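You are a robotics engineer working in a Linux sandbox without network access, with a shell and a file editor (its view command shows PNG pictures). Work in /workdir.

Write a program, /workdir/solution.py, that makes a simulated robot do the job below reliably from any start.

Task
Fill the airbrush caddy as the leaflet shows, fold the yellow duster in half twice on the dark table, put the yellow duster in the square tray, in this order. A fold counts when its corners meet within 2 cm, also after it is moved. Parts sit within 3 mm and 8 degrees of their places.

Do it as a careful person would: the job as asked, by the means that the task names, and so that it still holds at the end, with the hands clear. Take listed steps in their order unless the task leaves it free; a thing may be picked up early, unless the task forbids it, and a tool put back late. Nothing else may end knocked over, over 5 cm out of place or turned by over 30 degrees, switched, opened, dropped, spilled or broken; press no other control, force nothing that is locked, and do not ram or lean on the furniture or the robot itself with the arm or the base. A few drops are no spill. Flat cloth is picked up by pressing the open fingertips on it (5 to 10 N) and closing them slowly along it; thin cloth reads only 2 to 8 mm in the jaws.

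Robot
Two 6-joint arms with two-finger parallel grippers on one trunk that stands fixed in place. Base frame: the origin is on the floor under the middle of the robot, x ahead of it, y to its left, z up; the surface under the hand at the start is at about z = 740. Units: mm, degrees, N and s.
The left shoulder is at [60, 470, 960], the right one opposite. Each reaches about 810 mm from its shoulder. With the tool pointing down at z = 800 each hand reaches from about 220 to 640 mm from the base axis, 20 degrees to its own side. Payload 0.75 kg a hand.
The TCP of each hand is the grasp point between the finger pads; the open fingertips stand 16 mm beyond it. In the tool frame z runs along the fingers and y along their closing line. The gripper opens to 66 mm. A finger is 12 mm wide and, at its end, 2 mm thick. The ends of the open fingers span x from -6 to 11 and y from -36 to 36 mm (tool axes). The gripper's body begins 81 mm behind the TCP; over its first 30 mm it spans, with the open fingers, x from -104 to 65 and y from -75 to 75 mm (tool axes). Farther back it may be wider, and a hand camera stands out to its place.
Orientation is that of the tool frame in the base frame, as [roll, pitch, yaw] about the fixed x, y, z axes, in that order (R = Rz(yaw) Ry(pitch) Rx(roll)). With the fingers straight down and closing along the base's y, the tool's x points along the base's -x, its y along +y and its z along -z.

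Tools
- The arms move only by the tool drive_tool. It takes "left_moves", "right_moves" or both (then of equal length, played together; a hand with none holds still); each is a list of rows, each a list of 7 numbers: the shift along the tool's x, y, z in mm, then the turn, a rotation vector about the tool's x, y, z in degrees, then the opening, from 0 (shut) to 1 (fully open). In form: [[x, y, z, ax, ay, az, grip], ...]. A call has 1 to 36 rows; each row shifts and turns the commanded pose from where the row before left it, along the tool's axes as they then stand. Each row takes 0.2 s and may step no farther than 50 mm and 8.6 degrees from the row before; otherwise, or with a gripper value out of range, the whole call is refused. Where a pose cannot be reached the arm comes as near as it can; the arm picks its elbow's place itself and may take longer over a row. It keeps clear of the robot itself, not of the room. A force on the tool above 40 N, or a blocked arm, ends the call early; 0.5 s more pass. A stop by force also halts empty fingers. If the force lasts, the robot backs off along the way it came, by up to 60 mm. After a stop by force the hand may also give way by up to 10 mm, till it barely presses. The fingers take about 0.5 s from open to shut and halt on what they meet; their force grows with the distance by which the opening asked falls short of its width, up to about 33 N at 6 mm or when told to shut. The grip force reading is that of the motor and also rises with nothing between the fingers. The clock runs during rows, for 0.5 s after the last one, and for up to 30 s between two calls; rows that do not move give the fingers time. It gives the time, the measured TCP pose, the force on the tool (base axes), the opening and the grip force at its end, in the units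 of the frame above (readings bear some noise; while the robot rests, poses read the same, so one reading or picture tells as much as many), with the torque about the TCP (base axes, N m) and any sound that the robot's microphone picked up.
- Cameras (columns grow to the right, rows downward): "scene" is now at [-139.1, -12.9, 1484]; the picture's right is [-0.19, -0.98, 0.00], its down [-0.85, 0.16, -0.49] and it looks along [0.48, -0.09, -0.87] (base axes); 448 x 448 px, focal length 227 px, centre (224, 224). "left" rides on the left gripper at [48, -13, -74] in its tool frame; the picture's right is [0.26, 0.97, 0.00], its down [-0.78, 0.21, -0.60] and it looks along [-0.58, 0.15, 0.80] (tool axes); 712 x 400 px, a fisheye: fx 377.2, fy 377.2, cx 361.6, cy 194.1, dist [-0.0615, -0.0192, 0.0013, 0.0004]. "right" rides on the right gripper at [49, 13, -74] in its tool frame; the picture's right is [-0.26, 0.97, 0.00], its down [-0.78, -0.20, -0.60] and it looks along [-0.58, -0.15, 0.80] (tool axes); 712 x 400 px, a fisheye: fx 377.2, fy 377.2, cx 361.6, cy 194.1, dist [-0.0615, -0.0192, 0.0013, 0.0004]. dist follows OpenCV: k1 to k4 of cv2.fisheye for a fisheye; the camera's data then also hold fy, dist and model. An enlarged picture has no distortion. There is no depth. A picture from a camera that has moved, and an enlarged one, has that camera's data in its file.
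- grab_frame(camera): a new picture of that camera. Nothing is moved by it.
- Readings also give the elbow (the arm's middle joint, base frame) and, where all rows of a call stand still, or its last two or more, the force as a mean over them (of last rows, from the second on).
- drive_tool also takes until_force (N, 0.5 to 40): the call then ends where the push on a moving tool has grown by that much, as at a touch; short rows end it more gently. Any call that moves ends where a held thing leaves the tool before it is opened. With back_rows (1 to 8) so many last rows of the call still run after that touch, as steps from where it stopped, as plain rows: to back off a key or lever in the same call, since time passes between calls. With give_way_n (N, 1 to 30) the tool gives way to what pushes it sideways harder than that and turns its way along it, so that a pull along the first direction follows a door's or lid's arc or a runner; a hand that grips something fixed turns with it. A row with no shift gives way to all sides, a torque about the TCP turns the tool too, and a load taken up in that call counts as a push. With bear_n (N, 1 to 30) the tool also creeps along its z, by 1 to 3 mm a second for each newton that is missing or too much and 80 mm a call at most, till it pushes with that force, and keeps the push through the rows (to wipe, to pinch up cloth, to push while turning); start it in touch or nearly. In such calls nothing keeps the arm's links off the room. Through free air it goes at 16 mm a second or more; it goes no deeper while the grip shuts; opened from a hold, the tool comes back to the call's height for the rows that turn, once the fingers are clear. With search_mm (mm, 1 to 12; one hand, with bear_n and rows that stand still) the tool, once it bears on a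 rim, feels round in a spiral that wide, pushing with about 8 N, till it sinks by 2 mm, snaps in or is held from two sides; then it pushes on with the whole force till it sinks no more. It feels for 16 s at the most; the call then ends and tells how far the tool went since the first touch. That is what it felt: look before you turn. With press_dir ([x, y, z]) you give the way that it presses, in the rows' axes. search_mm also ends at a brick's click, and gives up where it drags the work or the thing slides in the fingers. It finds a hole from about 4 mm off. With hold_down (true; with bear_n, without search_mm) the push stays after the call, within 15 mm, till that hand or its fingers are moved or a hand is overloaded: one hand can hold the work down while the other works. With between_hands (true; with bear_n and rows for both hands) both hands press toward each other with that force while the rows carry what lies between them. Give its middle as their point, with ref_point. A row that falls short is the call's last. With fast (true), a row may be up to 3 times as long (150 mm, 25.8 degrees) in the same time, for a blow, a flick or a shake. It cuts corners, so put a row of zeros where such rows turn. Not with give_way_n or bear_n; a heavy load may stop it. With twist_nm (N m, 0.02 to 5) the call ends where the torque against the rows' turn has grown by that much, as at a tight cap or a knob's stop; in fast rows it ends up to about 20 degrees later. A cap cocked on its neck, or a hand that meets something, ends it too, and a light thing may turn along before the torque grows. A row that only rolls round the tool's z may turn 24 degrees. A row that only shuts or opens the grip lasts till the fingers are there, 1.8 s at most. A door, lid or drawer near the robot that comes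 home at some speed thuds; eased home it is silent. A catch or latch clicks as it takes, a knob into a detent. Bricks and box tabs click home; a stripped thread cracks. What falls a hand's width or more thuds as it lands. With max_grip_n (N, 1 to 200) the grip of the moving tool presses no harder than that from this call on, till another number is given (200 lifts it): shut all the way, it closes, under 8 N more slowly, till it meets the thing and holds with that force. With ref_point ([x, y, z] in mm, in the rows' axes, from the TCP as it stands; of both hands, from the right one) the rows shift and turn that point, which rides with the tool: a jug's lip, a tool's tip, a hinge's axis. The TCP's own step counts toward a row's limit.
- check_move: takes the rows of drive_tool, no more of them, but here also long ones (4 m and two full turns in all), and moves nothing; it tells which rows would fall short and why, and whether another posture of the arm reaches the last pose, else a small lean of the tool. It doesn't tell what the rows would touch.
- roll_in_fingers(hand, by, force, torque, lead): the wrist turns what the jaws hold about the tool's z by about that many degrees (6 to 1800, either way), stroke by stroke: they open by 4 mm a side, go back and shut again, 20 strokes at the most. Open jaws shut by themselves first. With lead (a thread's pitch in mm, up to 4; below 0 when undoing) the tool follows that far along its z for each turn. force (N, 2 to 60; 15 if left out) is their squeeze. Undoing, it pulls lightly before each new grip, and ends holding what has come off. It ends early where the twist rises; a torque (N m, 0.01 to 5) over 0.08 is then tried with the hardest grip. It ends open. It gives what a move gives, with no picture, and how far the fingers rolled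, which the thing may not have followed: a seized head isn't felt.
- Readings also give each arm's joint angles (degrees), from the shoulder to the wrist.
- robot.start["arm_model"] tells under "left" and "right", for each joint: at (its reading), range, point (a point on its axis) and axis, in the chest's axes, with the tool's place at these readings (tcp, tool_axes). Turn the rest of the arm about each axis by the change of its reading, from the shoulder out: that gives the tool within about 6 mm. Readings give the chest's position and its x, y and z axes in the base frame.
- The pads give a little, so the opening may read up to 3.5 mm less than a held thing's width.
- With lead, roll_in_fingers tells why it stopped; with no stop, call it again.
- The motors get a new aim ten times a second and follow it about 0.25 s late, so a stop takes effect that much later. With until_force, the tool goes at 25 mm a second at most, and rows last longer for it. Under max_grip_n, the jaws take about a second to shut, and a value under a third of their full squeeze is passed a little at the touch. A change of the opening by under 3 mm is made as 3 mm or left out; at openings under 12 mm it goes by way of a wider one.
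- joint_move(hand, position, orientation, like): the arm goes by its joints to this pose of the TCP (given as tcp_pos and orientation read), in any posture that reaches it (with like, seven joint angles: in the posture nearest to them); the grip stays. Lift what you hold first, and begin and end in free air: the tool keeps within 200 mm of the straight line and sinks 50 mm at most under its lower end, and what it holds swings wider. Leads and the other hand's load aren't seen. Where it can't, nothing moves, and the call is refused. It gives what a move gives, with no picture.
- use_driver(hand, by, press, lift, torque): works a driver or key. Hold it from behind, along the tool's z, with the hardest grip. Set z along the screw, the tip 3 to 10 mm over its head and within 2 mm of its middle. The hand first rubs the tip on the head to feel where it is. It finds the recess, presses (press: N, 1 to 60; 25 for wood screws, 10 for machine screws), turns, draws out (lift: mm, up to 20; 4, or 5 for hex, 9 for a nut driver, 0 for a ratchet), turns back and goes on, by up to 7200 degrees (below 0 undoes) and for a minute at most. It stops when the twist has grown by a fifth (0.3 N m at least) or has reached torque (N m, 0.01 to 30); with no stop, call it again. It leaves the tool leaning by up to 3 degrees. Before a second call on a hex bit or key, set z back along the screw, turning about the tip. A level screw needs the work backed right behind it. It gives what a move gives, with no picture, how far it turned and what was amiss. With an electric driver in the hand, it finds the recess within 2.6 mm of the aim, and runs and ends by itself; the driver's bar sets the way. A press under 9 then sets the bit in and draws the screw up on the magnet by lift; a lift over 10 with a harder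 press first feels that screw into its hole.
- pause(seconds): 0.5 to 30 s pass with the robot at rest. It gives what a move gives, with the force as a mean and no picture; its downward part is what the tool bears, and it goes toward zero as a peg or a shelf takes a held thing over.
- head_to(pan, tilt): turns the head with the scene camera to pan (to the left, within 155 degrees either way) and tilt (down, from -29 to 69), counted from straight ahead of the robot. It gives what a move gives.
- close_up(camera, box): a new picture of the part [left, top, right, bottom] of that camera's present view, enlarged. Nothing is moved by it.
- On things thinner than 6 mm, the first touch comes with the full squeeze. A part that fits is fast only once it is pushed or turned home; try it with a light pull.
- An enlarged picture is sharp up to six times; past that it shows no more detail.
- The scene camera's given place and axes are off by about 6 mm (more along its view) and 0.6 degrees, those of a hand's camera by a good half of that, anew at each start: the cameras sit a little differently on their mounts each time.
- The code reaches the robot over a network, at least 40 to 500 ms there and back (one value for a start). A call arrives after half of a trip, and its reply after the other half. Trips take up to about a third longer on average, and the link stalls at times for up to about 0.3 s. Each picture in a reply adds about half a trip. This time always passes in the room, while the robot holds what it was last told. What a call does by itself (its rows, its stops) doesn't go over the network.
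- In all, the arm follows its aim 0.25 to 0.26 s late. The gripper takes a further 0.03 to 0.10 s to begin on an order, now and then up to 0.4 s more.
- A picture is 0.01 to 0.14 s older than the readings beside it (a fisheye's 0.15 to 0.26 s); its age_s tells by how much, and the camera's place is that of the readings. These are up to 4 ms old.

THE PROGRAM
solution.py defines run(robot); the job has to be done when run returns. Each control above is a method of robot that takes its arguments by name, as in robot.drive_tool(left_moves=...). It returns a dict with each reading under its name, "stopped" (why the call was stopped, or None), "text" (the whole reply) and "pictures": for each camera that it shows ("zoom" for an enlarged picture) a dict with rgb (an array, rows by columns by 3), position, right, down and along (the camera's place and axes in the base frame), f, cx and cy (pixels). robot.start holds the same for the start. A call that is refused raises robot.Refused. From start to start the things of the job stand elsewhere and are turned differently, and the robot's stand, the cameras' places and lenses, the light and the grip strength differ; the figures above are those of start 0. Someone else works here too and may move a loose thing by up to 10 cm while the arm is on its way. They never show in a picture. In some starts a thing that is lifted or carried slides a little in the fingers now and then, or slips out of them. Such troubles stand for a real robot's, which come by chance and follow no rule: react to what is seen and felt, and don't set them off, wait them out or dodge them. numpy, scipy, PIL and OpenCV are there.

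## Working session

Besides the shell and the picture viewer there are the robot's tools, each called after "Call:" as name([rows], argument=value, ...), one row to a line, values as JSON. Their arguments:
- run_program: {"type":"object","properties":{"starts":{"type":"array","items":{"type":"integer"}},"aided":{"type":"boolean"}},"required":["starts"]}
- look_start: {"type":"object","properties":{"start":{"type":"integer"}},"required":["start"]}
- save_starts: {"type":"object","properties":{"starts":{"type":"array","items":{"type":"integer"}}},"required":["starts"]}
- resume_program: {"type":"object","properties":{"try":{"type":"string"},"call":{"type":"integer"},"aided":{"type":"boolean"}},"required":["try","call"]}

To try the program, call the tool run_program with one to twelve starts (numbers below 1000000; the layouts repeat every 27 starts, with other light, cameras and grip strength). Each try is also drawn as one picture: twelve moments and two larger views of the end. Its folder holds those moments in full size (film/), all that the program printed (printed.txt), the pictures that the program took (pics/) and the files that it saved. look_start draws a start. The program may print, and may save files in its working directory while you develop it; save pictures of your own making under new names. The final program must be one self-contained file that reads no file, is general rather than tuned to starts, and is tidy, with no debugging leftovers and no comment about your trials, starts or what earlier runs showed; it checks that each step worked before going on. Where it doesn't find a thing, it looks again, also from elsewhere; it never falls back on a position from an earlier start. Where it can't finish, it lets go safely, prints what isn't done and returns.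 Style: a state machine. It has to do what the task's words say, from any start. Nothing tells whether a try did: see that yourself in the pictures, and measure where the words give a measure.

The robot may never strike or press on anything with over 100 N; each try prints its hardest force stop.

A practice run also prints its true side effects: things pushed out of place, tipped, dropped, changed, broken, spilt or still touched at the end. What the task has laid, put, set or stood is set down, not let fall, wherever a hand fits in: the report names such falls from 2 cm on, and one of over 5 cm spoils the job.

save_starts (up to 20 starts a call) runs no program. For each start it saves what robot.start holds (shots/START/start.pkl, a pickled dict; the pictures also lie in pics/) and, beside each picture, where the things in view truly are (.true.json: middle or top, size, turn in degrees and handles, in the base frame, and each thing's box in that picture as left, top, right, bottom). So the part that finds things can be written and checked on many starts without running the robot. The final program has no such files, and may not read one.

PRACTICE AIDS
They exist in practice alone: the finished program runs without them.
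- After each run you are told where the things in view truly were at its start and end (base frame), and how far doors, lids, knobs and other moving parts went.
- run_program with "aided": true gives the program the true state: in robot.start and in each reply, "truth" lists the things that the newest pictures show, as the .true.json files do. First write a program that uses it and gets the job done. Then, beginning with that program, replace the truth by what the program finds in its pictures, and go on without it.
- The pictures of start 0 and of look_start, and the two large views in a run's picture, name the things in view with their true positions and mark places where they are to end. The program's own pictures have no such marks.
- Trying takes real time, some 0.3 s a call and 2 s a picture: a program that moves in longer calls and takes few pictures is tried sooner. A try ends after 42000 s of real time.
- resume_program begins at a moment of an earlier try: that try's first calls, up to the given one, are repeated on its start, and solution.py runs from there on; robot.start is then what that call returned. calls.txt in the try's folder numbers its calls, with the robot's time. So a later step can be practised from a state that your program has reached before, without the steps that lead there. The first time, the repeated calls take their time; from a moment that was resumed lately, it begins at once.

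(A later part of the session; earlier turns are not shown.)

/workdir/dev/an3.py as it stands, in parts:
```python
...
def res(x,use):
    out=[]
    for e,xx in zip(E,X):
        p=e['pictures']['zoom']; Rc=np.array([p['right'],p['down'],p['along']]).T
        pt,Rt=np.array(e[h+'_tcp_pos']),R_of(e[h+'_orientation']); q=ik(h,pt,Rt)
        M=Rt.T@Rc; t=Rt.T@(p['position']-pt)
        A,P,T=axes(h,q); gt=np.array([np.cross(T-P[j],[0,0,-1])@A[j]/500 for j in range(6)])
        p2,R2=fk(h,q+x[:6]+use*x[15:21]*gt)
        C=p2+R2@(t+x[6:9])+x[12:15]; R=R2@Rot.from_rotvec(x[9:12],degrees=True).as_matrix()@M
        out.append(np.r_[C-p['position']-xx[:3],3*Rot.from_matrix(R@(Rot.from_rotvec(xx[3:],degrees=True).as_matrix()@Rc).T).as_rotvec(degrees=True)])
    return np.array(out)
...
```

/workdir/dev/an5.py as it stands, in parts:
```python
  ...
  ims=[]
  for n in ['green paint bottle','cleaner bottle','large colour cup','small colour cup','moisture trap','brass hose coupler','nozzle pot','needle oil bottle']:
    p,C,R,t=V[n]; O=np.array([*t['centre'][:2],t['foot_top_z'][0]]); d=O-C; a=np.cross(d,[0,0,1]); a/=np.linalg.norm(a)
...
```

View /workdir/dev/a.png

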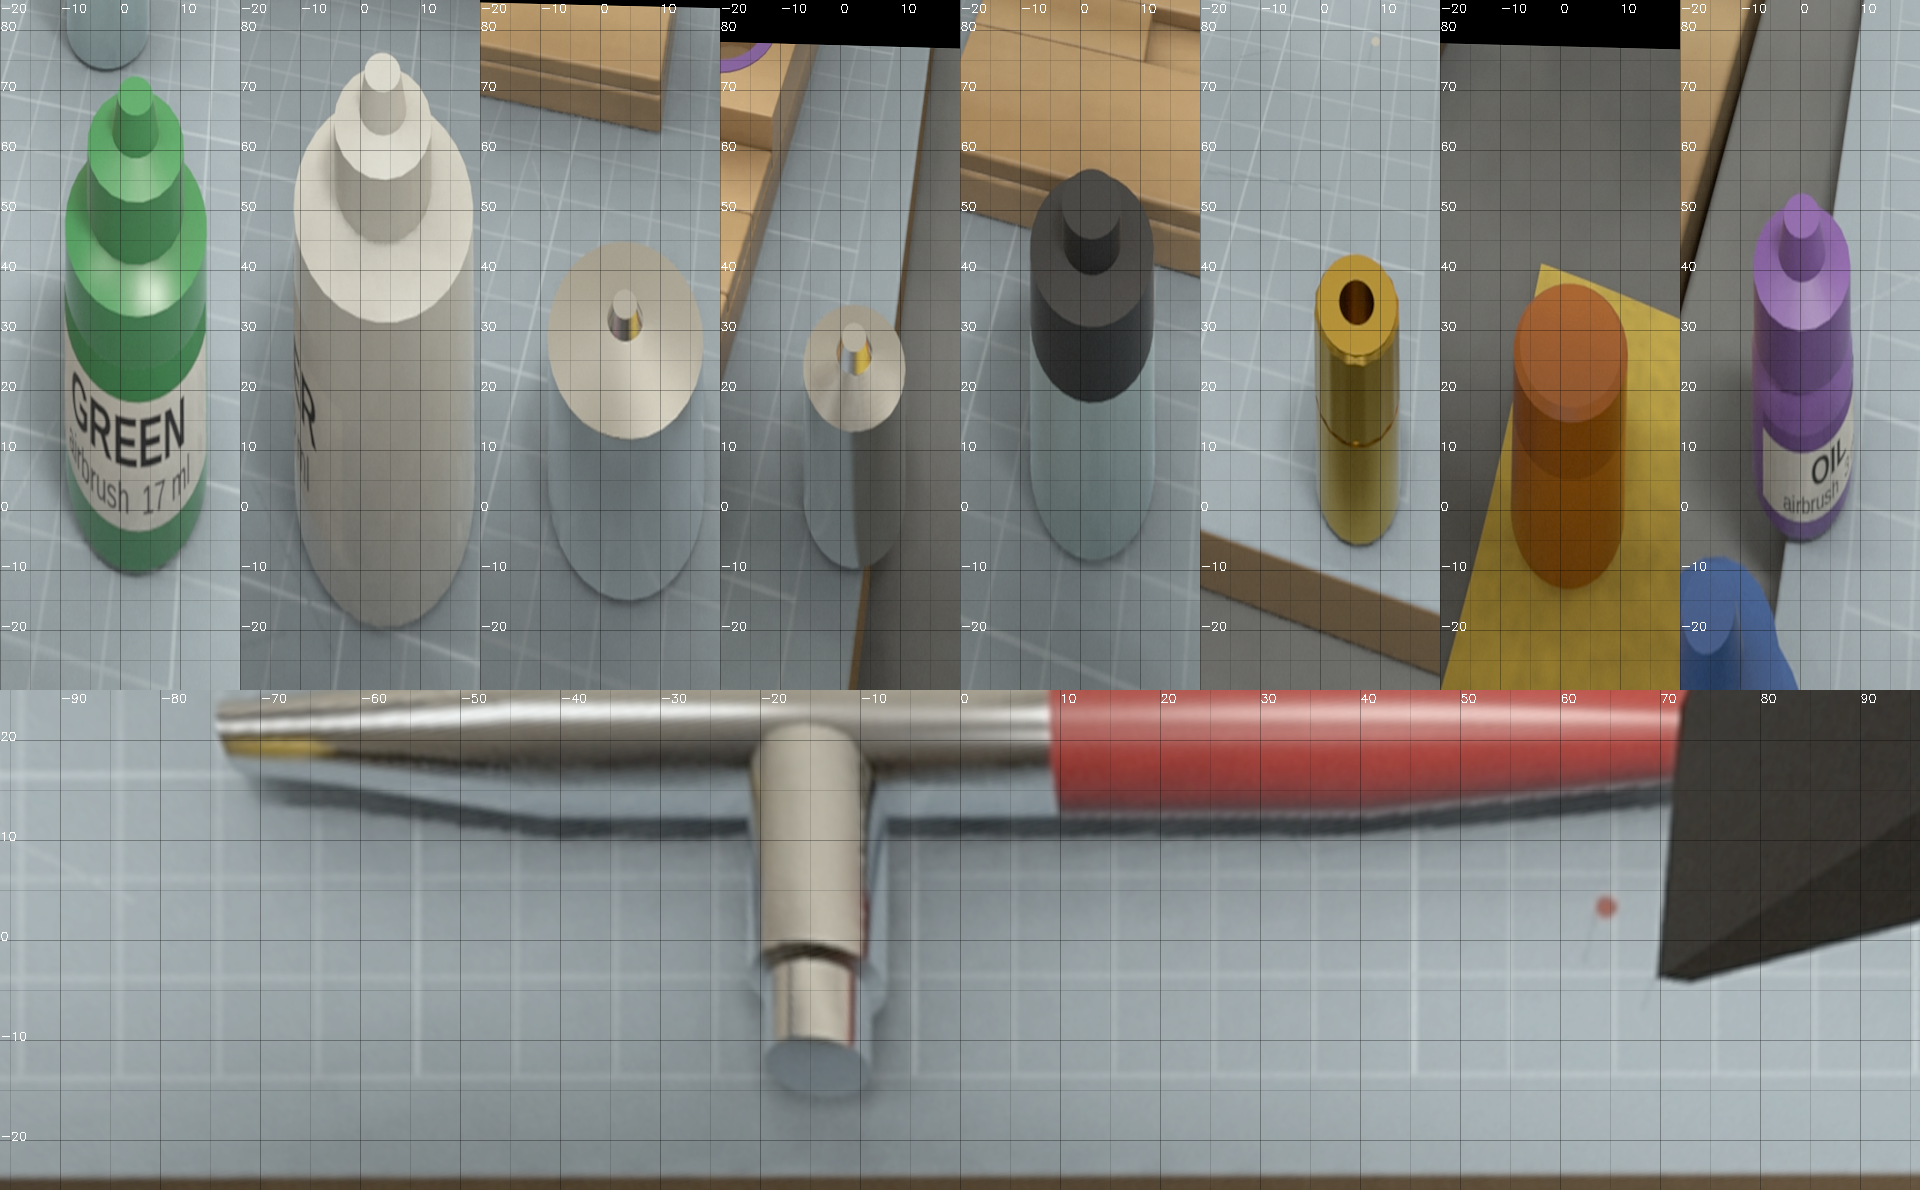

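```bash
cd /workdir; cat > src/10_geometry.py <<'E'
"""Fill the airbrush caddy, fold the duster twice and lay it in the tray.

Units are mm and degrees. A pose is a 4x4 matrix. A twist is a shift and a
rotation vector, in world axes, about the origin of the pose it applies to.
The world is the robot's base frame as the levelled scene camera sees it.
"""
import itertools

import cv2
import numpy as np
from scipy.spatial.transform import Rotation

cv2.setNumThreads(1)

X, Y, Z = np.eye(3)
RAD = np.pi / 180


# ---------------------------------------------------------------- geometry

def norm(v):
    return np.linalg.norm(v, axis=-1)


def unit(v):
    v = np.asarray(v, float)
    return v / np.maximum(norm(v), 1e-9)[..., None]


def turn(vector):
    return cv2.Rodrigues(np.asarray(vector, float) * RAD)[0]


def turn_of(matrix):
    return Rotation.from_matrix(matrix).as_rotvec() / RAD


def angle(a, b):
    return np.arccos(np.clip(unit(a) @ unit(b), -1, 1)) / RAD


def bearing(v):
    return np.arctan2(v[1], v[0]) / RAD


def towards(heading):
    return np.array([np.cos(heading * RAD), np.sin(heading * RAD), 0.0])


def wrap(degrees):
    return (degrees + 180) % 360 - 180


def pose(rotation=None, position=(0, 0, 0)):
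    T = np.eye(4)
    if rotation is not None:
        T[:3, :3] = rotation
    T[:3, 3] = position
    return T


def inverse(T):
    return pose(T[:3, :3].T, -T[:3, :3].T @ T[:3, 3])


def carry(T, points):
    return np.asarray(points) @ T[:3, :3].T + T[:3, 3]


def shifted(T, shift):
    return pose(T[:3, :3], T[:3, 3] + shift)


def twisted(T, twist):
    return pose(turn(twist[3:]) @ T[:3, :3], T[:3, 3] + twist[:3])


def twist_between(A, B):
    return np.r_[B[:3, 3] - A[:3, 3], turn_of(B[:3, :3] @ A[:3, :3].T)]


def lever(arm):
    """The matrix that restates a twist about a point `arm` away."""
    M = np.eye(6)
    M[:3, 3:] = np.cross(np.eye(3), arm).T * RAD
    return M


def swing(a, b):
    """The shortest rotation that takes direction a to direction b."""
    axis = np.cross(a, b)
    if norm(axis) < 1e-6:
        axis = np.cross(a, X if abs(unit(a)[0]) < 0.7 else Y)
    return turn(unit(axis) * angle(a, b))


def spread(shift, tilt, axes=None):
    """Covariance of a twist from standard deviations along the given axes."""
    B = np.diag(np.r_[np.ones(3) * shift, np.ones(3) * tilt])
    if axes is not None:
        B = np.kron(np.eye(2), axes) @ B
    return B @ B.T


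def pointing(heading, lean=0.0):
    """Tool axes: fingers down, then leaning towards a heading, camera behind."""
    return turn(Z * heading) @ turn(-Y * lean) @ np.diag([-1.0, 1.0, -1.0])
E
cat > src/20_shapes.py <<'E'


# ------------------------------------------------------------------ shapes
# A shape gives its signed distance, the edges and the coloured surface that
# an eye may see, and a sphere (middle, reach) that holds it.

TABLE_Z = 740.0
BOARD_Z = 750.0


def ring_points(radius, height, step, least=8):
    a = np.linspace(0, 2 * np.pi, max(least, int(2 * np.pi * radius / step)), endpoint=False)
    out = np.c_[np.cos(a), np.sin(a), 0 * a]
    return out * radius + Z * height, np.cross(Z, out)


def line_points(a, b, step):
    a, b = np.array(a, float), np.array(b, float)
    count = max(1, int(round(norm(b - a) / step)))
    along = (np.arange(count)[:, None] + 0.5) / count
    return a + along * (b - a), np.tile(unit(b - a), (count, 1))


def joined(pieces):
    return tuple(np.concatenate(column) for column in zip(*pieces))


def box_distance(points, low, high):
    out = np.maximum(np.array(low) - points, points - np.array(high))
    return norm(np.maximum(out, 0)) + np.minimum(out.max(-1), 0)


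class Round:
    """A body of revolution about z. Each profile row holds a radius, a height
    and the material from there to the next row."""

    def __init__(self, profile, faint=()):
        self.r = np.array([row[0] for row in profile], float)
        self.z = np.array([row[1] for row in profile], float)
        self.materials = [row[2] for row in profile[:-1]]
        self.rims = [i for i in range(len(profile)) if self.r[i] > 0 and i not in faint]
        self.radius, self.height = self.r.max(), self.z.max()
        self.middle = Z * (self.z.min() + self.height) / 2
        self.reach = np.hypot(self.radius, np.ptp(self.z) / 2)

    def distance(self, points):
        z = points[..., 2]
        side = np.hypot(points[..., 0], points[..., 1]) - np.interp(z, self.z[1:-1], self.r[1:-1])
        end = np.maximum(self.z[0] - z, z - self.height)
        return np.hypot(np.maximum(side, 0), np.maximum(end, 0)) + np.minimum(np.maximum(side, end), 0)

    def edges(self, eye, step):
        pieces = [ring_points(self.r[i], self.z[i], step) for i in self.rims]
        for r0, z0, r1, z1 in zip(self.r, self.z, self.r[1:], self.z[1:]):
            if z1 - z0 < 2.5:
                continue
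            cosine = (r0 + (eye[2] - z0) * (r1 - r0) / (z1 - z0)) / max(np.hypot(*eye[:2]), 1e-6)
            if abs(cosine) < 1:
                for side in (1, -1):
                    out = towards(bearing(eye) + side * np.arccos(cosine) / RAD)
                    pieces.append(line_points(out * r0 + Z * z0, out * r1 + Z * z1, step))
        return joined(pieces)

    def surface(self, step, eye=None):
        points, materials = [], []
        for r0, z0, r1, z1, material in zip(self.r, self.z, self.r[1:], self.z[1:], self.materials):
            for r, _, z in line_points((r0, 0, z0), (r1, 0, z1), step)[0]:
                ring = ring_points(r, z, step, least=3)[0]
                if eye is not None:
                    normal = unit(unit(ring * (1, 1, 0)) * (z1 - z0) - Z * (r1 - r0))
                    ring = ring[(normal * unit(eye - ring)).sum(1) > 0.35]
                points.append(ring)
                materials += [material] * len(ring)
        return np.concatenate(points), np.array(materials)


class Compound:
    """Several shapes, each at its own pose."""

    def __init__(self, members, middle, reach):
        self.members = [(shape, T, inverse(T)) for shape, T in members]
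        self.middle, self.reach = np.array(middle, float), reach

    def distance(self, points):
        return np.min([shape.distance(carry(back, points)) for shape, _, back in self.members], 0)

    def edges(self, eye, step):
        pieces = []
        for shape, T, back in self.members:
            points, tangents = shape.edges(carry(back, eye), step)
            pieces.append((carry(T, points), tangents @ T[:3, :3].T))
        return joined(pieces)

    def surface(self, step, eye=None):
        pieces = []
        for shape, T, back in self.members:
            points, materials = shape.surface(step, None if eye is None else carry(back, eye))
            pieces.append((carry(T, points), materials))
        return joined(pieces)


class Block:
    """A box whose edges are those of its top."""

    def __init__(self, low, high):
        self.low, self.high = np.array(low, float), np.array(high, float)
        self.middle, self.reach = (self.low + self.high) / 2, norm(self.high - self.low) / 2

    def distance(self, points):
        return box_distance(points, self.low, self.high)

    def edges(self, eye, step):
        (x0, y0, _), (x1, y1, z) = self.low, self.high
        corners = [(x0, y0, z), (x1, y0, z), (x1, y1, z), (x0, y1, z), (x0, y0, z)]
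        return joined([line_points(a, b, 2 * step) for a, b in zip(corners, corners[1:])])


def bottle(colour):
    return Round([(0, 0, colour), (11.8, 0, colour), (11.8, 7, colour + ' label'), (11.8, 28, colour),
                  (11.8, 40, colour), (8, 44, colour), (8, 55, colour), (3.8, 56, colour),
                  (2.9, 62, colour), (0, 62, None)], faint=(2, 3))


def cup(radius, height):
    return Round([(0, 0, 'steel'), (radius, 0, 'mirror'), (radius, height - 6, 'steel'),
                  (2.8, height - 2.5, 'mirror'), (2, height, 'steel'), (0, height, None)])


# The airbrush lies along its x axis, nose first; its air valve points along y.
BARREL = Round([(0, -75, 'red'), (3.6, -75, 'red'), (6.4, -40, 'red'), (6.4, -9.5, 'mirror'),
                (6.4, 42, 'mirror'), (2.5, 75, 'mirror'), (0, 75, None)], faint=(2, 4))
VALVE = Round([(0, 3, 'mirror'), (6.4, 3, 'mirror'), (6.4, 24, 'mirror'), (5.2, 24, 'mirror'),
               (5.2, 32, 'mirror'), (0, 32, None)], faint=(1, 3))
VALVE_X = 14.5
AIRBRUSH = Compound([(BARREL, pose(turn(Y * 90))), (VALVE, pose(turn(-X * 90), X * VALVE_X))], (0, 0, 0), 76)

# The round parts in the leaflet's order: shape, ring colour, and the place and
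# radius of the hole on the caddy (x away from its front, y to the left).
KIT = {
    'moisture trap': (Round([(0, 0, 'teal'), (10.3, 0, 'teal'), (10.3, 26, 'black'), (10.3, 38, 'black'),
                             (4.8, 38, 'black'), (4.8, 45, 'black'), (0, 45, None)], faint=(4,)),
                      'black', (4, 15.2), 10.9),
    'small colour cup': (cup(8.5, 27), 'grey', (4, 55.2), 8.95),
    'large colour cup': (cup(13, 30), 'grey', (4, 98.2), 13.45),
    'needle oil bottle': (Round([(0, 0, 'purple'), (8.3, 0, 'purple'), (8.3, 3, 'purple label'),
                                 (8.3, 16, 'purple'), (8.3, 23, 'purple'), (8, 33, 'purple'),
                                 (3.8, 36, 'purple'), (2.8, 42, 'purple'), (0, 42, None)], faint=(2, 3, 4)),
                          'purple', (4, -101.8), 8.9),
    'nozzle pot': (Round([(0, 0, 'orange'), (9.4, 0, 'orange'), (9.4, 17, 'orange'), (9.4, 26.5, 'orange'),
                          (8.5, 28, 'orange'), (0, 28, None)], faint=(2, 4)),
                   'orange', (4, -61.8), 9.9),
    'brass hose coupler': (Round([(0, 0, 'brass'), (7, 0, 'brass'), (7, 17, 'brass'), (7, 30, 'brass'),
                                  (2.9, 30, 'bore'), (0, 30, None)]),
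                           'brass', (4, -23.8), 7.45),
    'cleaner bottle': (Round([(0, 0, 'white'), (15, 0, 'white'), (15, 48, 'white'), (8, 51.5, 'white'),
                              (8, 61, 'white'), (3.8, 62, 'white'), (2.9, 68, 'white'), (0, 68, None)]),
                       'white', (49.8, 94.2), 15.55),
    'green paint bottle': (bottle('green'), 'green', (49.8, -97.8), 12.3),
    'blue paint bottle': (bottle('blue'), 'blue', (49.8, -50.8), 12.3),
    'yellow paint bottle': (bottle('yellow'), 'yellow', (49.8, -3.8), 12.3),
    'red paint bottle': (bottle('red'), 'red', (49.8, 43.2), 12.3),
}


class Caddy:
    """The caddy, with its origin under its middle at the height of the board."""
    TOP, SHELF, FLOOR = 21.0, 11.0, 5.0
    STEP_X, RING_WIDTH = -16.0, 3.5
    LOW, HIGH = np.array([-73.0, -120.0, 0.0]), np.array([73.0, 120.0, TOP])
    GROOVE = pose(turn(Z * 90), (-40.0, 0.0, 11.5))
    middle, reach = Z * 10, 141

    def __init__(self):
        self.rack = Block((self.STEP_X, *self.LOW[1:]), self.HIGH)
        self.shelf = Block(self.LOW, (self.STEP_X, self.HIGH[1], self.SHELF))

    def distance(self, points):
        return np.minimum(self.rack.distance(points), self.shelf.distance(points))

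    def edges(self, eye, step):
        pieces = [self.rack.edges(eye, step)]
        for _, _, (x, y), radius in KIT.values():
            for r in (radius, radius + self.RING_WIDTH):
                points, tangents = ring_points(r, self.TOP, step)
                pieces.append((points + (x, y, 0), tangents))
        return joined(pieces)


CADDY = Caddy()
BOARD = Block((-170, -150, -10), (170, 150, 0))
BOARD_FROM_CADDY = pose(position=(-91, 0, 0))


class Fingers:
    """Both fingers at one opening, in the tool frame."""
    TIP = 16.0
    DEPTHS = np.array([0, 58, 64, 76, 85, 97.0])
    BACK = np.array([-2, -26, -28, -31, -22, -22.0])
    FRONT = np.array([9, 21, 29, 32, 22, 22.0])
    middle, reach = -Z * 33, 85

    def __init__(self, opening):
        self.half = opening / 2

    def section(self, depth):
        """Spans in x and in |y| at a depth behind the fingertips."""
        return (np.interp(depth, self.DEPTHS, self.BACK), np.interp(depth, self.DEPTHS, self.FRONT),
                self.half + 0.095 * depth, self.half + np.minimum(2 + 0.47 * depth, 27))

    def distance(self, points):
        x, y, depth = points[..., 0], abs(points[..., 1]), self.TIP - points[..., 2]
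        back, front, inner, outer = self.section(np.clip(depth, 0, None))
        return np.max([back - x, x - front, inner - y, y - outer, -depth], 0)

    def points(self):
        out = []
        for depth in (0, 5, 10, 16, 23, 30, 38, 46, 55, 64, 76, 88):
            back, front, inner, outer = self.section(depth)
            for x in np.linspace(back, front, 3 + int(depth > 20) * 2):
                out += [(x, side * y, self.TIP - depth) for side in (1, -1) for y in (inner, outer)]
        return np.array(out)


def hand_points(side):
    """Points on the rail, the hand camera, the mount opposite it and the wrist."""
    rail = [(x, y, -81) for x in (-22, -7, 7, 22) for y in np.linspace(-76, 76, 11)]
    plate = [(x, y, -107) for x in (-36, 36) for y in np.linspace(-76, 76, 11)]
    camera = [(x, y - 15 * side, z) for x, z in ((42, -83), (48, -74), (57, -70), (63, -78), (68, -87))
              for y in (-10, 0, 10)]
    mount = [(x, y, z) for x, z in ((-37, -86), (-60, -112), (-74, -106), (-87, -100), (-100, -94), (-114, -118))
             for y in (-21, -7, 7, 21)]
    wrist = [(x, y, z) for x in (-30, 30) for y in (-30, 0, 30) for z in (-135, -170, -205)]
    return np.array(rail + plate + camera + mount + wrist, float)


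class Thing:
    """A shape at a pose."""

    def __init__(self, name, shape, T):
        self.name, self.shape, self.T = name, shape, T

    def at(self, T):
        return Thing(self.name, self.shape, T)

    @property
    def middle(self):
        return carry(self.T, self.shape.middle)

    def distance(self, points):
        return self.shape.distance(carry(inverse(self.T), points))
E
cat > src/30_vision.py <<'E'


# ------------------------------------------------------------------ vision

def camera_pose(picture):
    axes = np.array([picture['right'], picture['down'], picture['along']]).T
    return pose(Rotation.from_matrix(axes).as_matrix(), picture['position'])


def tones(rgb):
    """Lightness and two colour differences, all on a log scale."""
    r, g, b = cv2.split(np.log(rgb.astype(np.float32) + 20))
    return cv2.merge([(r + g + b) / 3, r - g, g - b])


def sample(image, uv):
    grid = (uv.reshape(-1, uv.shape[-2] if uv.ndim > 1 else 1, 2) - 0.5).astype(np.float32)
    values = cv2.remap(image, grid, None, cv2.INTER_LINEAR, borderMode=cv2.BORDER_REPLICATE)
    return values.reshape(uv.shape[:-1] + image.shape[2:])


class View:
    """An undistorted picture with the pose of its camera."""
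    DIRECTIONS = 8
    EDGE_WEIGHTS = np.float32([1, 1.3, 1.3])

    def __init__(self, rgb, f, centre, T, hand=None):
        self.rgb, self.f, self.centre, self.T, self.hand = rgb, f, np.array(centre, float), T, hand
        self.size = np.array(rgb.shape[1::-1])
        self.sharp = tones(cv2.GaussianBlur(rgb.astype(np.float32), (0, 0), 0.8)) * self.EDGE_WEIGHTS
        self.balance = np.zeros(3, np.float32)

    @property
    def eye(self):
        return self.T[:3, 3]

    def project(self, points):
        local = carry(inverse(self.T), points)
        return local[..., :2] / np.maximum(local[..., 2:], 1) * self.f + self.centre

    def ray(self, uv):
        flat = (np.asarray(uv) - self.centre) / self.f
        return np.concatenate([flat, np.ones(flat.shape[:-1] + (1,))], -1) @ self.T[:3, :3].T

    def on_plane(self, uv, height):
        ray = self.ray(uv)
        return self.eye + ray * (height - self.eye[2]) / np.minimum(ray[..., 2:], -1e-6)

    def scale(self, point):
        """Pixels per mm at a point."""
        return self.f / max((point - self.eye) @ self.T[:3, 2], 20)

    def covers(self, uv, margin=3):
        return ((uv > margin) & (uv < self.size - margin)).all(-1)

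    def from_above(self, low, high, height, step):
        """The picture laid flat: rows run along x, columns along y."""
        x, y = np.meshgrid(np.arange(low[0], high[0], step), np.arange(low[1], high[1], step), indexing='ij')
        uv = self.project(np.dstack([x, y, np.full(x.shape, height)]))
        return sample(self.rgb, uv), self.covers(uv)

    def visible(self, points, things):
        """Which points are in the picture and not behind one of the things."""
        clear = self.covers(self.project(points))
        ray, far = unit(self.eye - points), norm(self.eye - points)
        for thing in list(things) + ([self.hand] if self.hand else []):
            slack = 1.2 if thing is self.hand else -0.12
            nearest = ((thing.middle - points) * ray).sum(1)
            miss = norm(points + ray * nearest[:, None] - thing.middle)
            half = np.sqrt(np.maximum(thing.shape.reach ** 2 - miss ** 2, 0))
            first, last = np.maximum(nearest - half, 0.7), np.minimum(nearest + half, far - 8)
            check = np.flatnonzero(clear & (last > first))
            if len(check):
                steps = first[check, None] + (last - first)[check, None] * np.linspace(0, 1, 40) ** 1.5
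                way = points[check, None] + steps[..., None] * ray[check, None]
                clear[check] = thing.distance(way).min(1) > slack
        return clear

    def outline(self, thing, others=(), step=None):
        """Visible edge points of a thing and their tangents, in its own frame."""
        step = step or max(1.5, 4 / self.scale(thing.middle))
        points, tangents = thing.shape.edges(carry(inverse(thing.T), self.eye), step)
        seen = self.visible(carry(thing.T, points), [thing, *others])
        return points[seen], tangents[seen]

    def trace(self, T, points, tangents):
        """Where edge points fall in the picture, and their normals there."""
        uv = self.project(carry(T, points))
        along = unit(self.project(carry(T, points + 0.05 * tangents)) - uv)
        return uv, along[:, ::-1] * (1, -1)

    def nearest_edges(self, uv, normals, reach):
        """Offset and strength of the best edge across each point."""
        offsets = np.arange(-reach - 1, reach + 1.1, 0.5)
        across = uv[:, None] + offsets[None, :, None] * normals[:, None]
        sideways = normals[:, None, ::-1] * (1.5, -1.5)
        profile = sum(sample(self.sharp, across + k * sideways) for k in (-1, 0, 1)) / 3
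        slope, offsets = norm(profile[:, 2:] - profile[:, :-2]), offsets[1:-1]
        middle = slope[:, 1:-1]
        peak = (middle >= slope[:, :-2]) & (middle >= slope[:, 2:])
        merit = peak * np.sqrt(middle) * np.exp(-0.5 * (offsets[1:-1] / reach) ** 2)
        best, rows = merit.argmax(1) + 1, np.arange(len(uv))
        before, at, after = (slope[rows, best + k] for k in (-1, 0, 1))
        between = np.clip((before - after) / np.minimum(before - 2 * at + after, -1e-9), -1, 1)
        return offsets[best] + 0.25 * between, at * (merit.max(1) > 0)


class Patch:
    """A window of a view at about one pixel per mm, for sliding templates over it."""

    def __init__(self, view, uv, half, scale):
        self.view, self.shrink = view, max(1.0, scale / 1.5)
        cells = int(half / self.shrink) + 2
        self.corner = np.asarray(uv, float) - cells * self.shrink
        grid = np.dstack(np.meshgrid(*[np.arange(2 * cells + 1)] * 2)) * self.shrink + self.corner
        rgb = view.rgb if self.shrink < 1.3 else cv2.GaussianBlur(view.rgb, (0, 0), 0.4 * self.shrink)
        rgb = cv2.morphologyEx(sample(rgb, grid), cv2.MORPH_OPEN, np.ones((3, 3), np.uint8), anchor=(1, 1))
        smooth = tones(cv2.GaussianBlur(rgb.astype(np.float32), (0, 0), 0.7))
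        self.tones, self.inside = smooth - view.balance, view.covers(grid, 0)
        gx, gy = (cv2.Sobel(smooth * View.EDGE_WEIGHTS, cv2.CV_32F, *order) / 8 for order in ((1, 0), (0, 1)))
        turns = np.arange(View.DIRECTIONS) * np.pi / View.DIRECTIONS
        slopes = np.array([norm(gx * np.float32(np.cos(a)) + gy * np.float32(np.sin(a))) for a in turns])
        slopes = np.maximum(slopes - 1.3 * np.roll(slopes, View.DIRECTIONS // 2, 0) - 0.003, 0)
        self.edges = slopes / (slopes + 0.012) * self.inside
        self.likeness = {}

    def colour(self, material):
        if material not in self.likeness:
            self.likeness[material] = likeness(self.tones, material) * self.inside
        return self.likeness[material]

    def slide(self, maps, uv, reach):
        """Mean of each map at its point, for every shift within reach."""
        cells = int(reach / self.shrink)
        total = np.zeros((2 * cells + 1,) * 2, np.float32)
        last = len(self.tones) - 2 * cells - 1
        for image, (u, v) in zip(maps, np.rint((uv - self.corner) / self.shrink).astype(int) - cells):
            if 0 <= u <= last and 0 <= v <= last:
                total += image[v:v + 2 * cells + 1, u:u + 2 * cells + 1]
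        return total / max(len(uv), 1)

    def edge_score(self, uv, normals, reach):
        bins = np.rint(np.arctan2(normals[:, 1], normals[:, 0]) / np.pi * View.DIRECTIONS).astype(int)
        return self.slide([self.edges[b % View.DIRECTIONS] for b in bins], uv, reach)

    def colour_score(self, uv, materials, reach):
        return self.slide([self.colour(m) for m in materials], uv, reach)

    def best_shift(self, score):
        v, u = np.unravel_index(score.argmax(), score.shape)
        return (np.array([u, v]) - len(score) // 2) * self.shrink, float(score[v, u])


def picture_jacobian(view, T, points):
    """How the pixels of a thing's points move with a twist of its pose: N x 2 x 6."""
    world = carry(T, points)
    local = carry(inverse(view.T), world)
    axes = view.T[:3, :3].T
    rows = (axes[None, :2] - local[:, :2, None] / local[:, 2:, None] * axes[2]) * (view.f / local[:, 2, None, None])
    return np.concatenate([rows, np.cross((world - T[:3, 3])[:, None], rows) * RAD], -1)


def follow_shift(view, T, points, shift, doubt):
    """The likeliest pose that moves these points by a shift in the picture."""
    goal = view.project(carry(T, points)).mean(0) + shift
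    for _ in range(2):
        J = picture_jacobian(view, T, points).mean(0)
        miss = goal - view.project(carry(T, points)).mean(0)
        T = twisted(T, doubt @ J.T @ np.linalg.solve(J @ doubt @ J.T + 0.01 * np.eye(2), miss))
    return T


class Fit:
    """A fitted pose, what the pictures told about it, and the share of its edges that were found."""

    def __init__(self, T, information, pull, found, count):
        self.T, self.information, self.pull, self.found, self.count = T, information, pull, found, count


def fit(thing, views, doubt, others=(), start=None, reaches=(5, 3.5, 2.5, 2, 1.5)):
    """Move a thing onto the edges in the views. Its own pose, with covariance `doubt`, is the prior."""
    T = thing.T if start is None else start
    prior = np.linalg.inv(doubt + 1e-6 * np.eye(6))
    outlines = []
    for step, reach in enumerate(reaches):
        if step in (0, len(reaches) - 2):
            outlines = [(view, *view.outline(thing.at(T), others)) for view in views]
            outlines = [entry for entry in outlines if len(entry[1])]
        if not outlines:
            return Fit(T, np.zeros((6, 6)), np.zeros(6), 0.0, 0)
        rows = []
        for view, points, tangents in outlines:
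            uv, normals = view.trace(T, points, tangents)
            rows.append(((normals[:, :, None] * picture_jacobian(view, T, points)).sum(1),
                         *view.nearest_edges(uv, normals, reach)))
        J, offsets, strength = joined(rows)
        trust = strength ** 2 / (strength ** 2 + 0.03 ** 2)
        astray, change = twist_between(T, thing.T), np.zeros(6)
        for _ in range(4):
            weights = trust / (1 + ((offsets - J @ change) / (0.3 * reach)) ** 2) / (0.5 * reach) ** 2
            information, pull = J.T @ (J * weights[:, None]), J.T @ (weights * offsets)
            change = np.linalg.solve(information + prior, pull + prior @ astray)
        T = twisted(T, change)
    found = np.mean((abs(offsets - J @ change) < 1) * np.clip(strength / 0.03, 0, 1))
    return Fit(T, information, pull - information @ change, float(found), len(offsets))


def align(thing, view, doubt, reach, others=(), rolls=(0,)):
    """Slide a thing's outline over the picture by up to `reach` mm, then fit it."""
    best = (-1, thing.T)
    for roll in rolls:
        T = twisted(thing.T, np.r_[0, 0, 0, unit(thing.middle - view.eye) * roll])
        points, tangents = view.outline(thing.at(T), others)
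        if len(points) < 12:
            continue
        uv, normals = view.trace(T, points, tangents)
        scale = view.scale(carry(T, points.mean(0)))
        low, high = uv.min(0), uv.max(0)
        patch = Patch(view, (low + high) / 2, (high - low).max() / 2 + reach * scale + 4, scale)
        score = cv2.GaussianBlur(patch.edge_score(uv, normals, reach * scale), (0, 0), 0.7)
        shift, merit = patch.best_shift(score)
        if merit > best[0]:
            best = (merit, follow_shift(view, T, points, shift, doubt))
    return fit(thing, [view], doubt, others, start=best[1], reaches=(7, 5, 3.5, 2.5, 2, 1.5))
E
cat > dev/lib.py <<'E'
import glob,os,sys,pickle,json
os.environ.setdefault('OPENBLAS_NUM_THREADS','1')
exec(compile(''.join(open(f).read() for f in sorted(glob.glob('/workdir/src/*.py'))),'/workdir/dev/_all.py','exec'))
np.set_printoptions(linewidth=200,suppress=True,precision=2)
def draw(view,things,others=(),k=1,box=None):
    im=cv2.resize((255*(view.rgb[:,:,::-1]/255)**.75).astype('u1'),None,fx=k,fy=k,interpolation=cv2.INTER_CUBIC)
    for t in things:
        p,tg=view.outline(t,[o for o in list(things)+list(others) if o is not t])
        for u,v in view.project(carry(t.T,p))*k-.5: cv2.circle(im,(int(u*16),int(v*16)),14,(255,0,255),-1,cv2.LINE_AA,4)
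    if box is not None:
        b=(np.array(box)*k).astype(int); im=im[max(b[1],0):b[3],max(b[0],0):b[2]]
    return im
def sheet(ims,cols,size,path='/workdir/dev/a.png'):
    ims=[cv2.resize(i,size,interpolation=cv2.INTER_AREA) for i in ims]; ims+=[ims[0]*0]*(-len(ims)%cols)
    cv2.imwrite(path,np.vstack([np.hstack(ims[i:i+cols]) for i in range(0,len(ims),cols)]))
def truth(s):
    th={}
    for c in ['scene','left','right']:
        for t in json.load(open(f'/workdir/shots/{s%27}/pics/000_{c}.true.json'))['things']: th[t['name']]=t
    return th
E
cat > dev/prof.py <<'E'
from lib import *
from scipy.optimize import least_squares
V=pickle.load(open('/workdir/dev/partviews.pkl','rb'))
ims=[]
for n in ['green paint bottle','red paint bottle','blue paint bottle','cleaner bottle','large colour cup','small colour cup','moisture trap','brass hose coupler','nozzle pot','needle oil bottle','airbrush']:
    p,C,R,t=V[n]; v=View(p['rgb'],p['f'],(p['cx'],p['cy']),pose(R,C))
    if n=='airbrush': th=Thing(n,AIRBRUSH,pose(turn(Z*90),np.array(t['centre'])+[12.5,0,0.4]))
    else: th=Thing(n,KIT[n][0],pose(None,[*t['centre'][:2],t['foot_top_z'][0]]))
    D=spread([8,8,2],[.3,.3,1])
    f=align(th,v,D,12); print(n,twist_between(th.T,f.T),round(f.found,2),f.count)
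    c=v.project(th.at(f.T).middle); w=v.scale(th.middle)*th.shape.reach*.95
    ims.append(draw(v,[th.at(f.T)],k=2,box=[*(c-w),*(c+w)]))
p,C,R=V['pnp'][12]; v=View(p['rgb'],p['f'],(p['cx'],p['cy']),pose(R,C)); ims.append(draw(v,[Thing('c',CADDY,pose(None,(552,340,750)))]))
sheet(ims,4,(480,480))
E
cd dev; python3 prof.py
```

```text
green paint bottle [ 2.4  -2.14  5.66  0.09 -0.62  0.  ] 0.56 207
red paint bottle [ 0.39 -1.5   0.91  0.28 -1.04 -0.  ] 0.55 207
blue paint bottle [ 0.51  0.39  4.9   0.12 -0.12  0.  ] 0.5 207
cleaner bottle [ 2.47 -3.68  2.59 -0.25 -0.46  0.03] 0.53 234
large colour cup [ 1.55 -4.01  4.87 -0.27  0.22  0.  ] 0.79 134
small colour cup [ 0.32 -2.31  3.39 -0.15  0.31  0.  ] 0.74 101
moisture trap [ 2.1  -1.4   4.88  0.29 -0.65  0.  ] 0.77 169
brass hose coupler [ 3.49 -5.53  1.48  0.11 -0.66  0.  ] 0.68 113
nozzle pot [ 0.36 -1.16  0.91  1.17 -0.64 -0.01] 0.98 85
needle oil bottle [1.78 0.26 5.37 0.18 0.23 0.  ] 0.46 121
airbrush [ 4.56 -1.39  3.87 -0.27 -0.28 -0.05] 0.81 290
```

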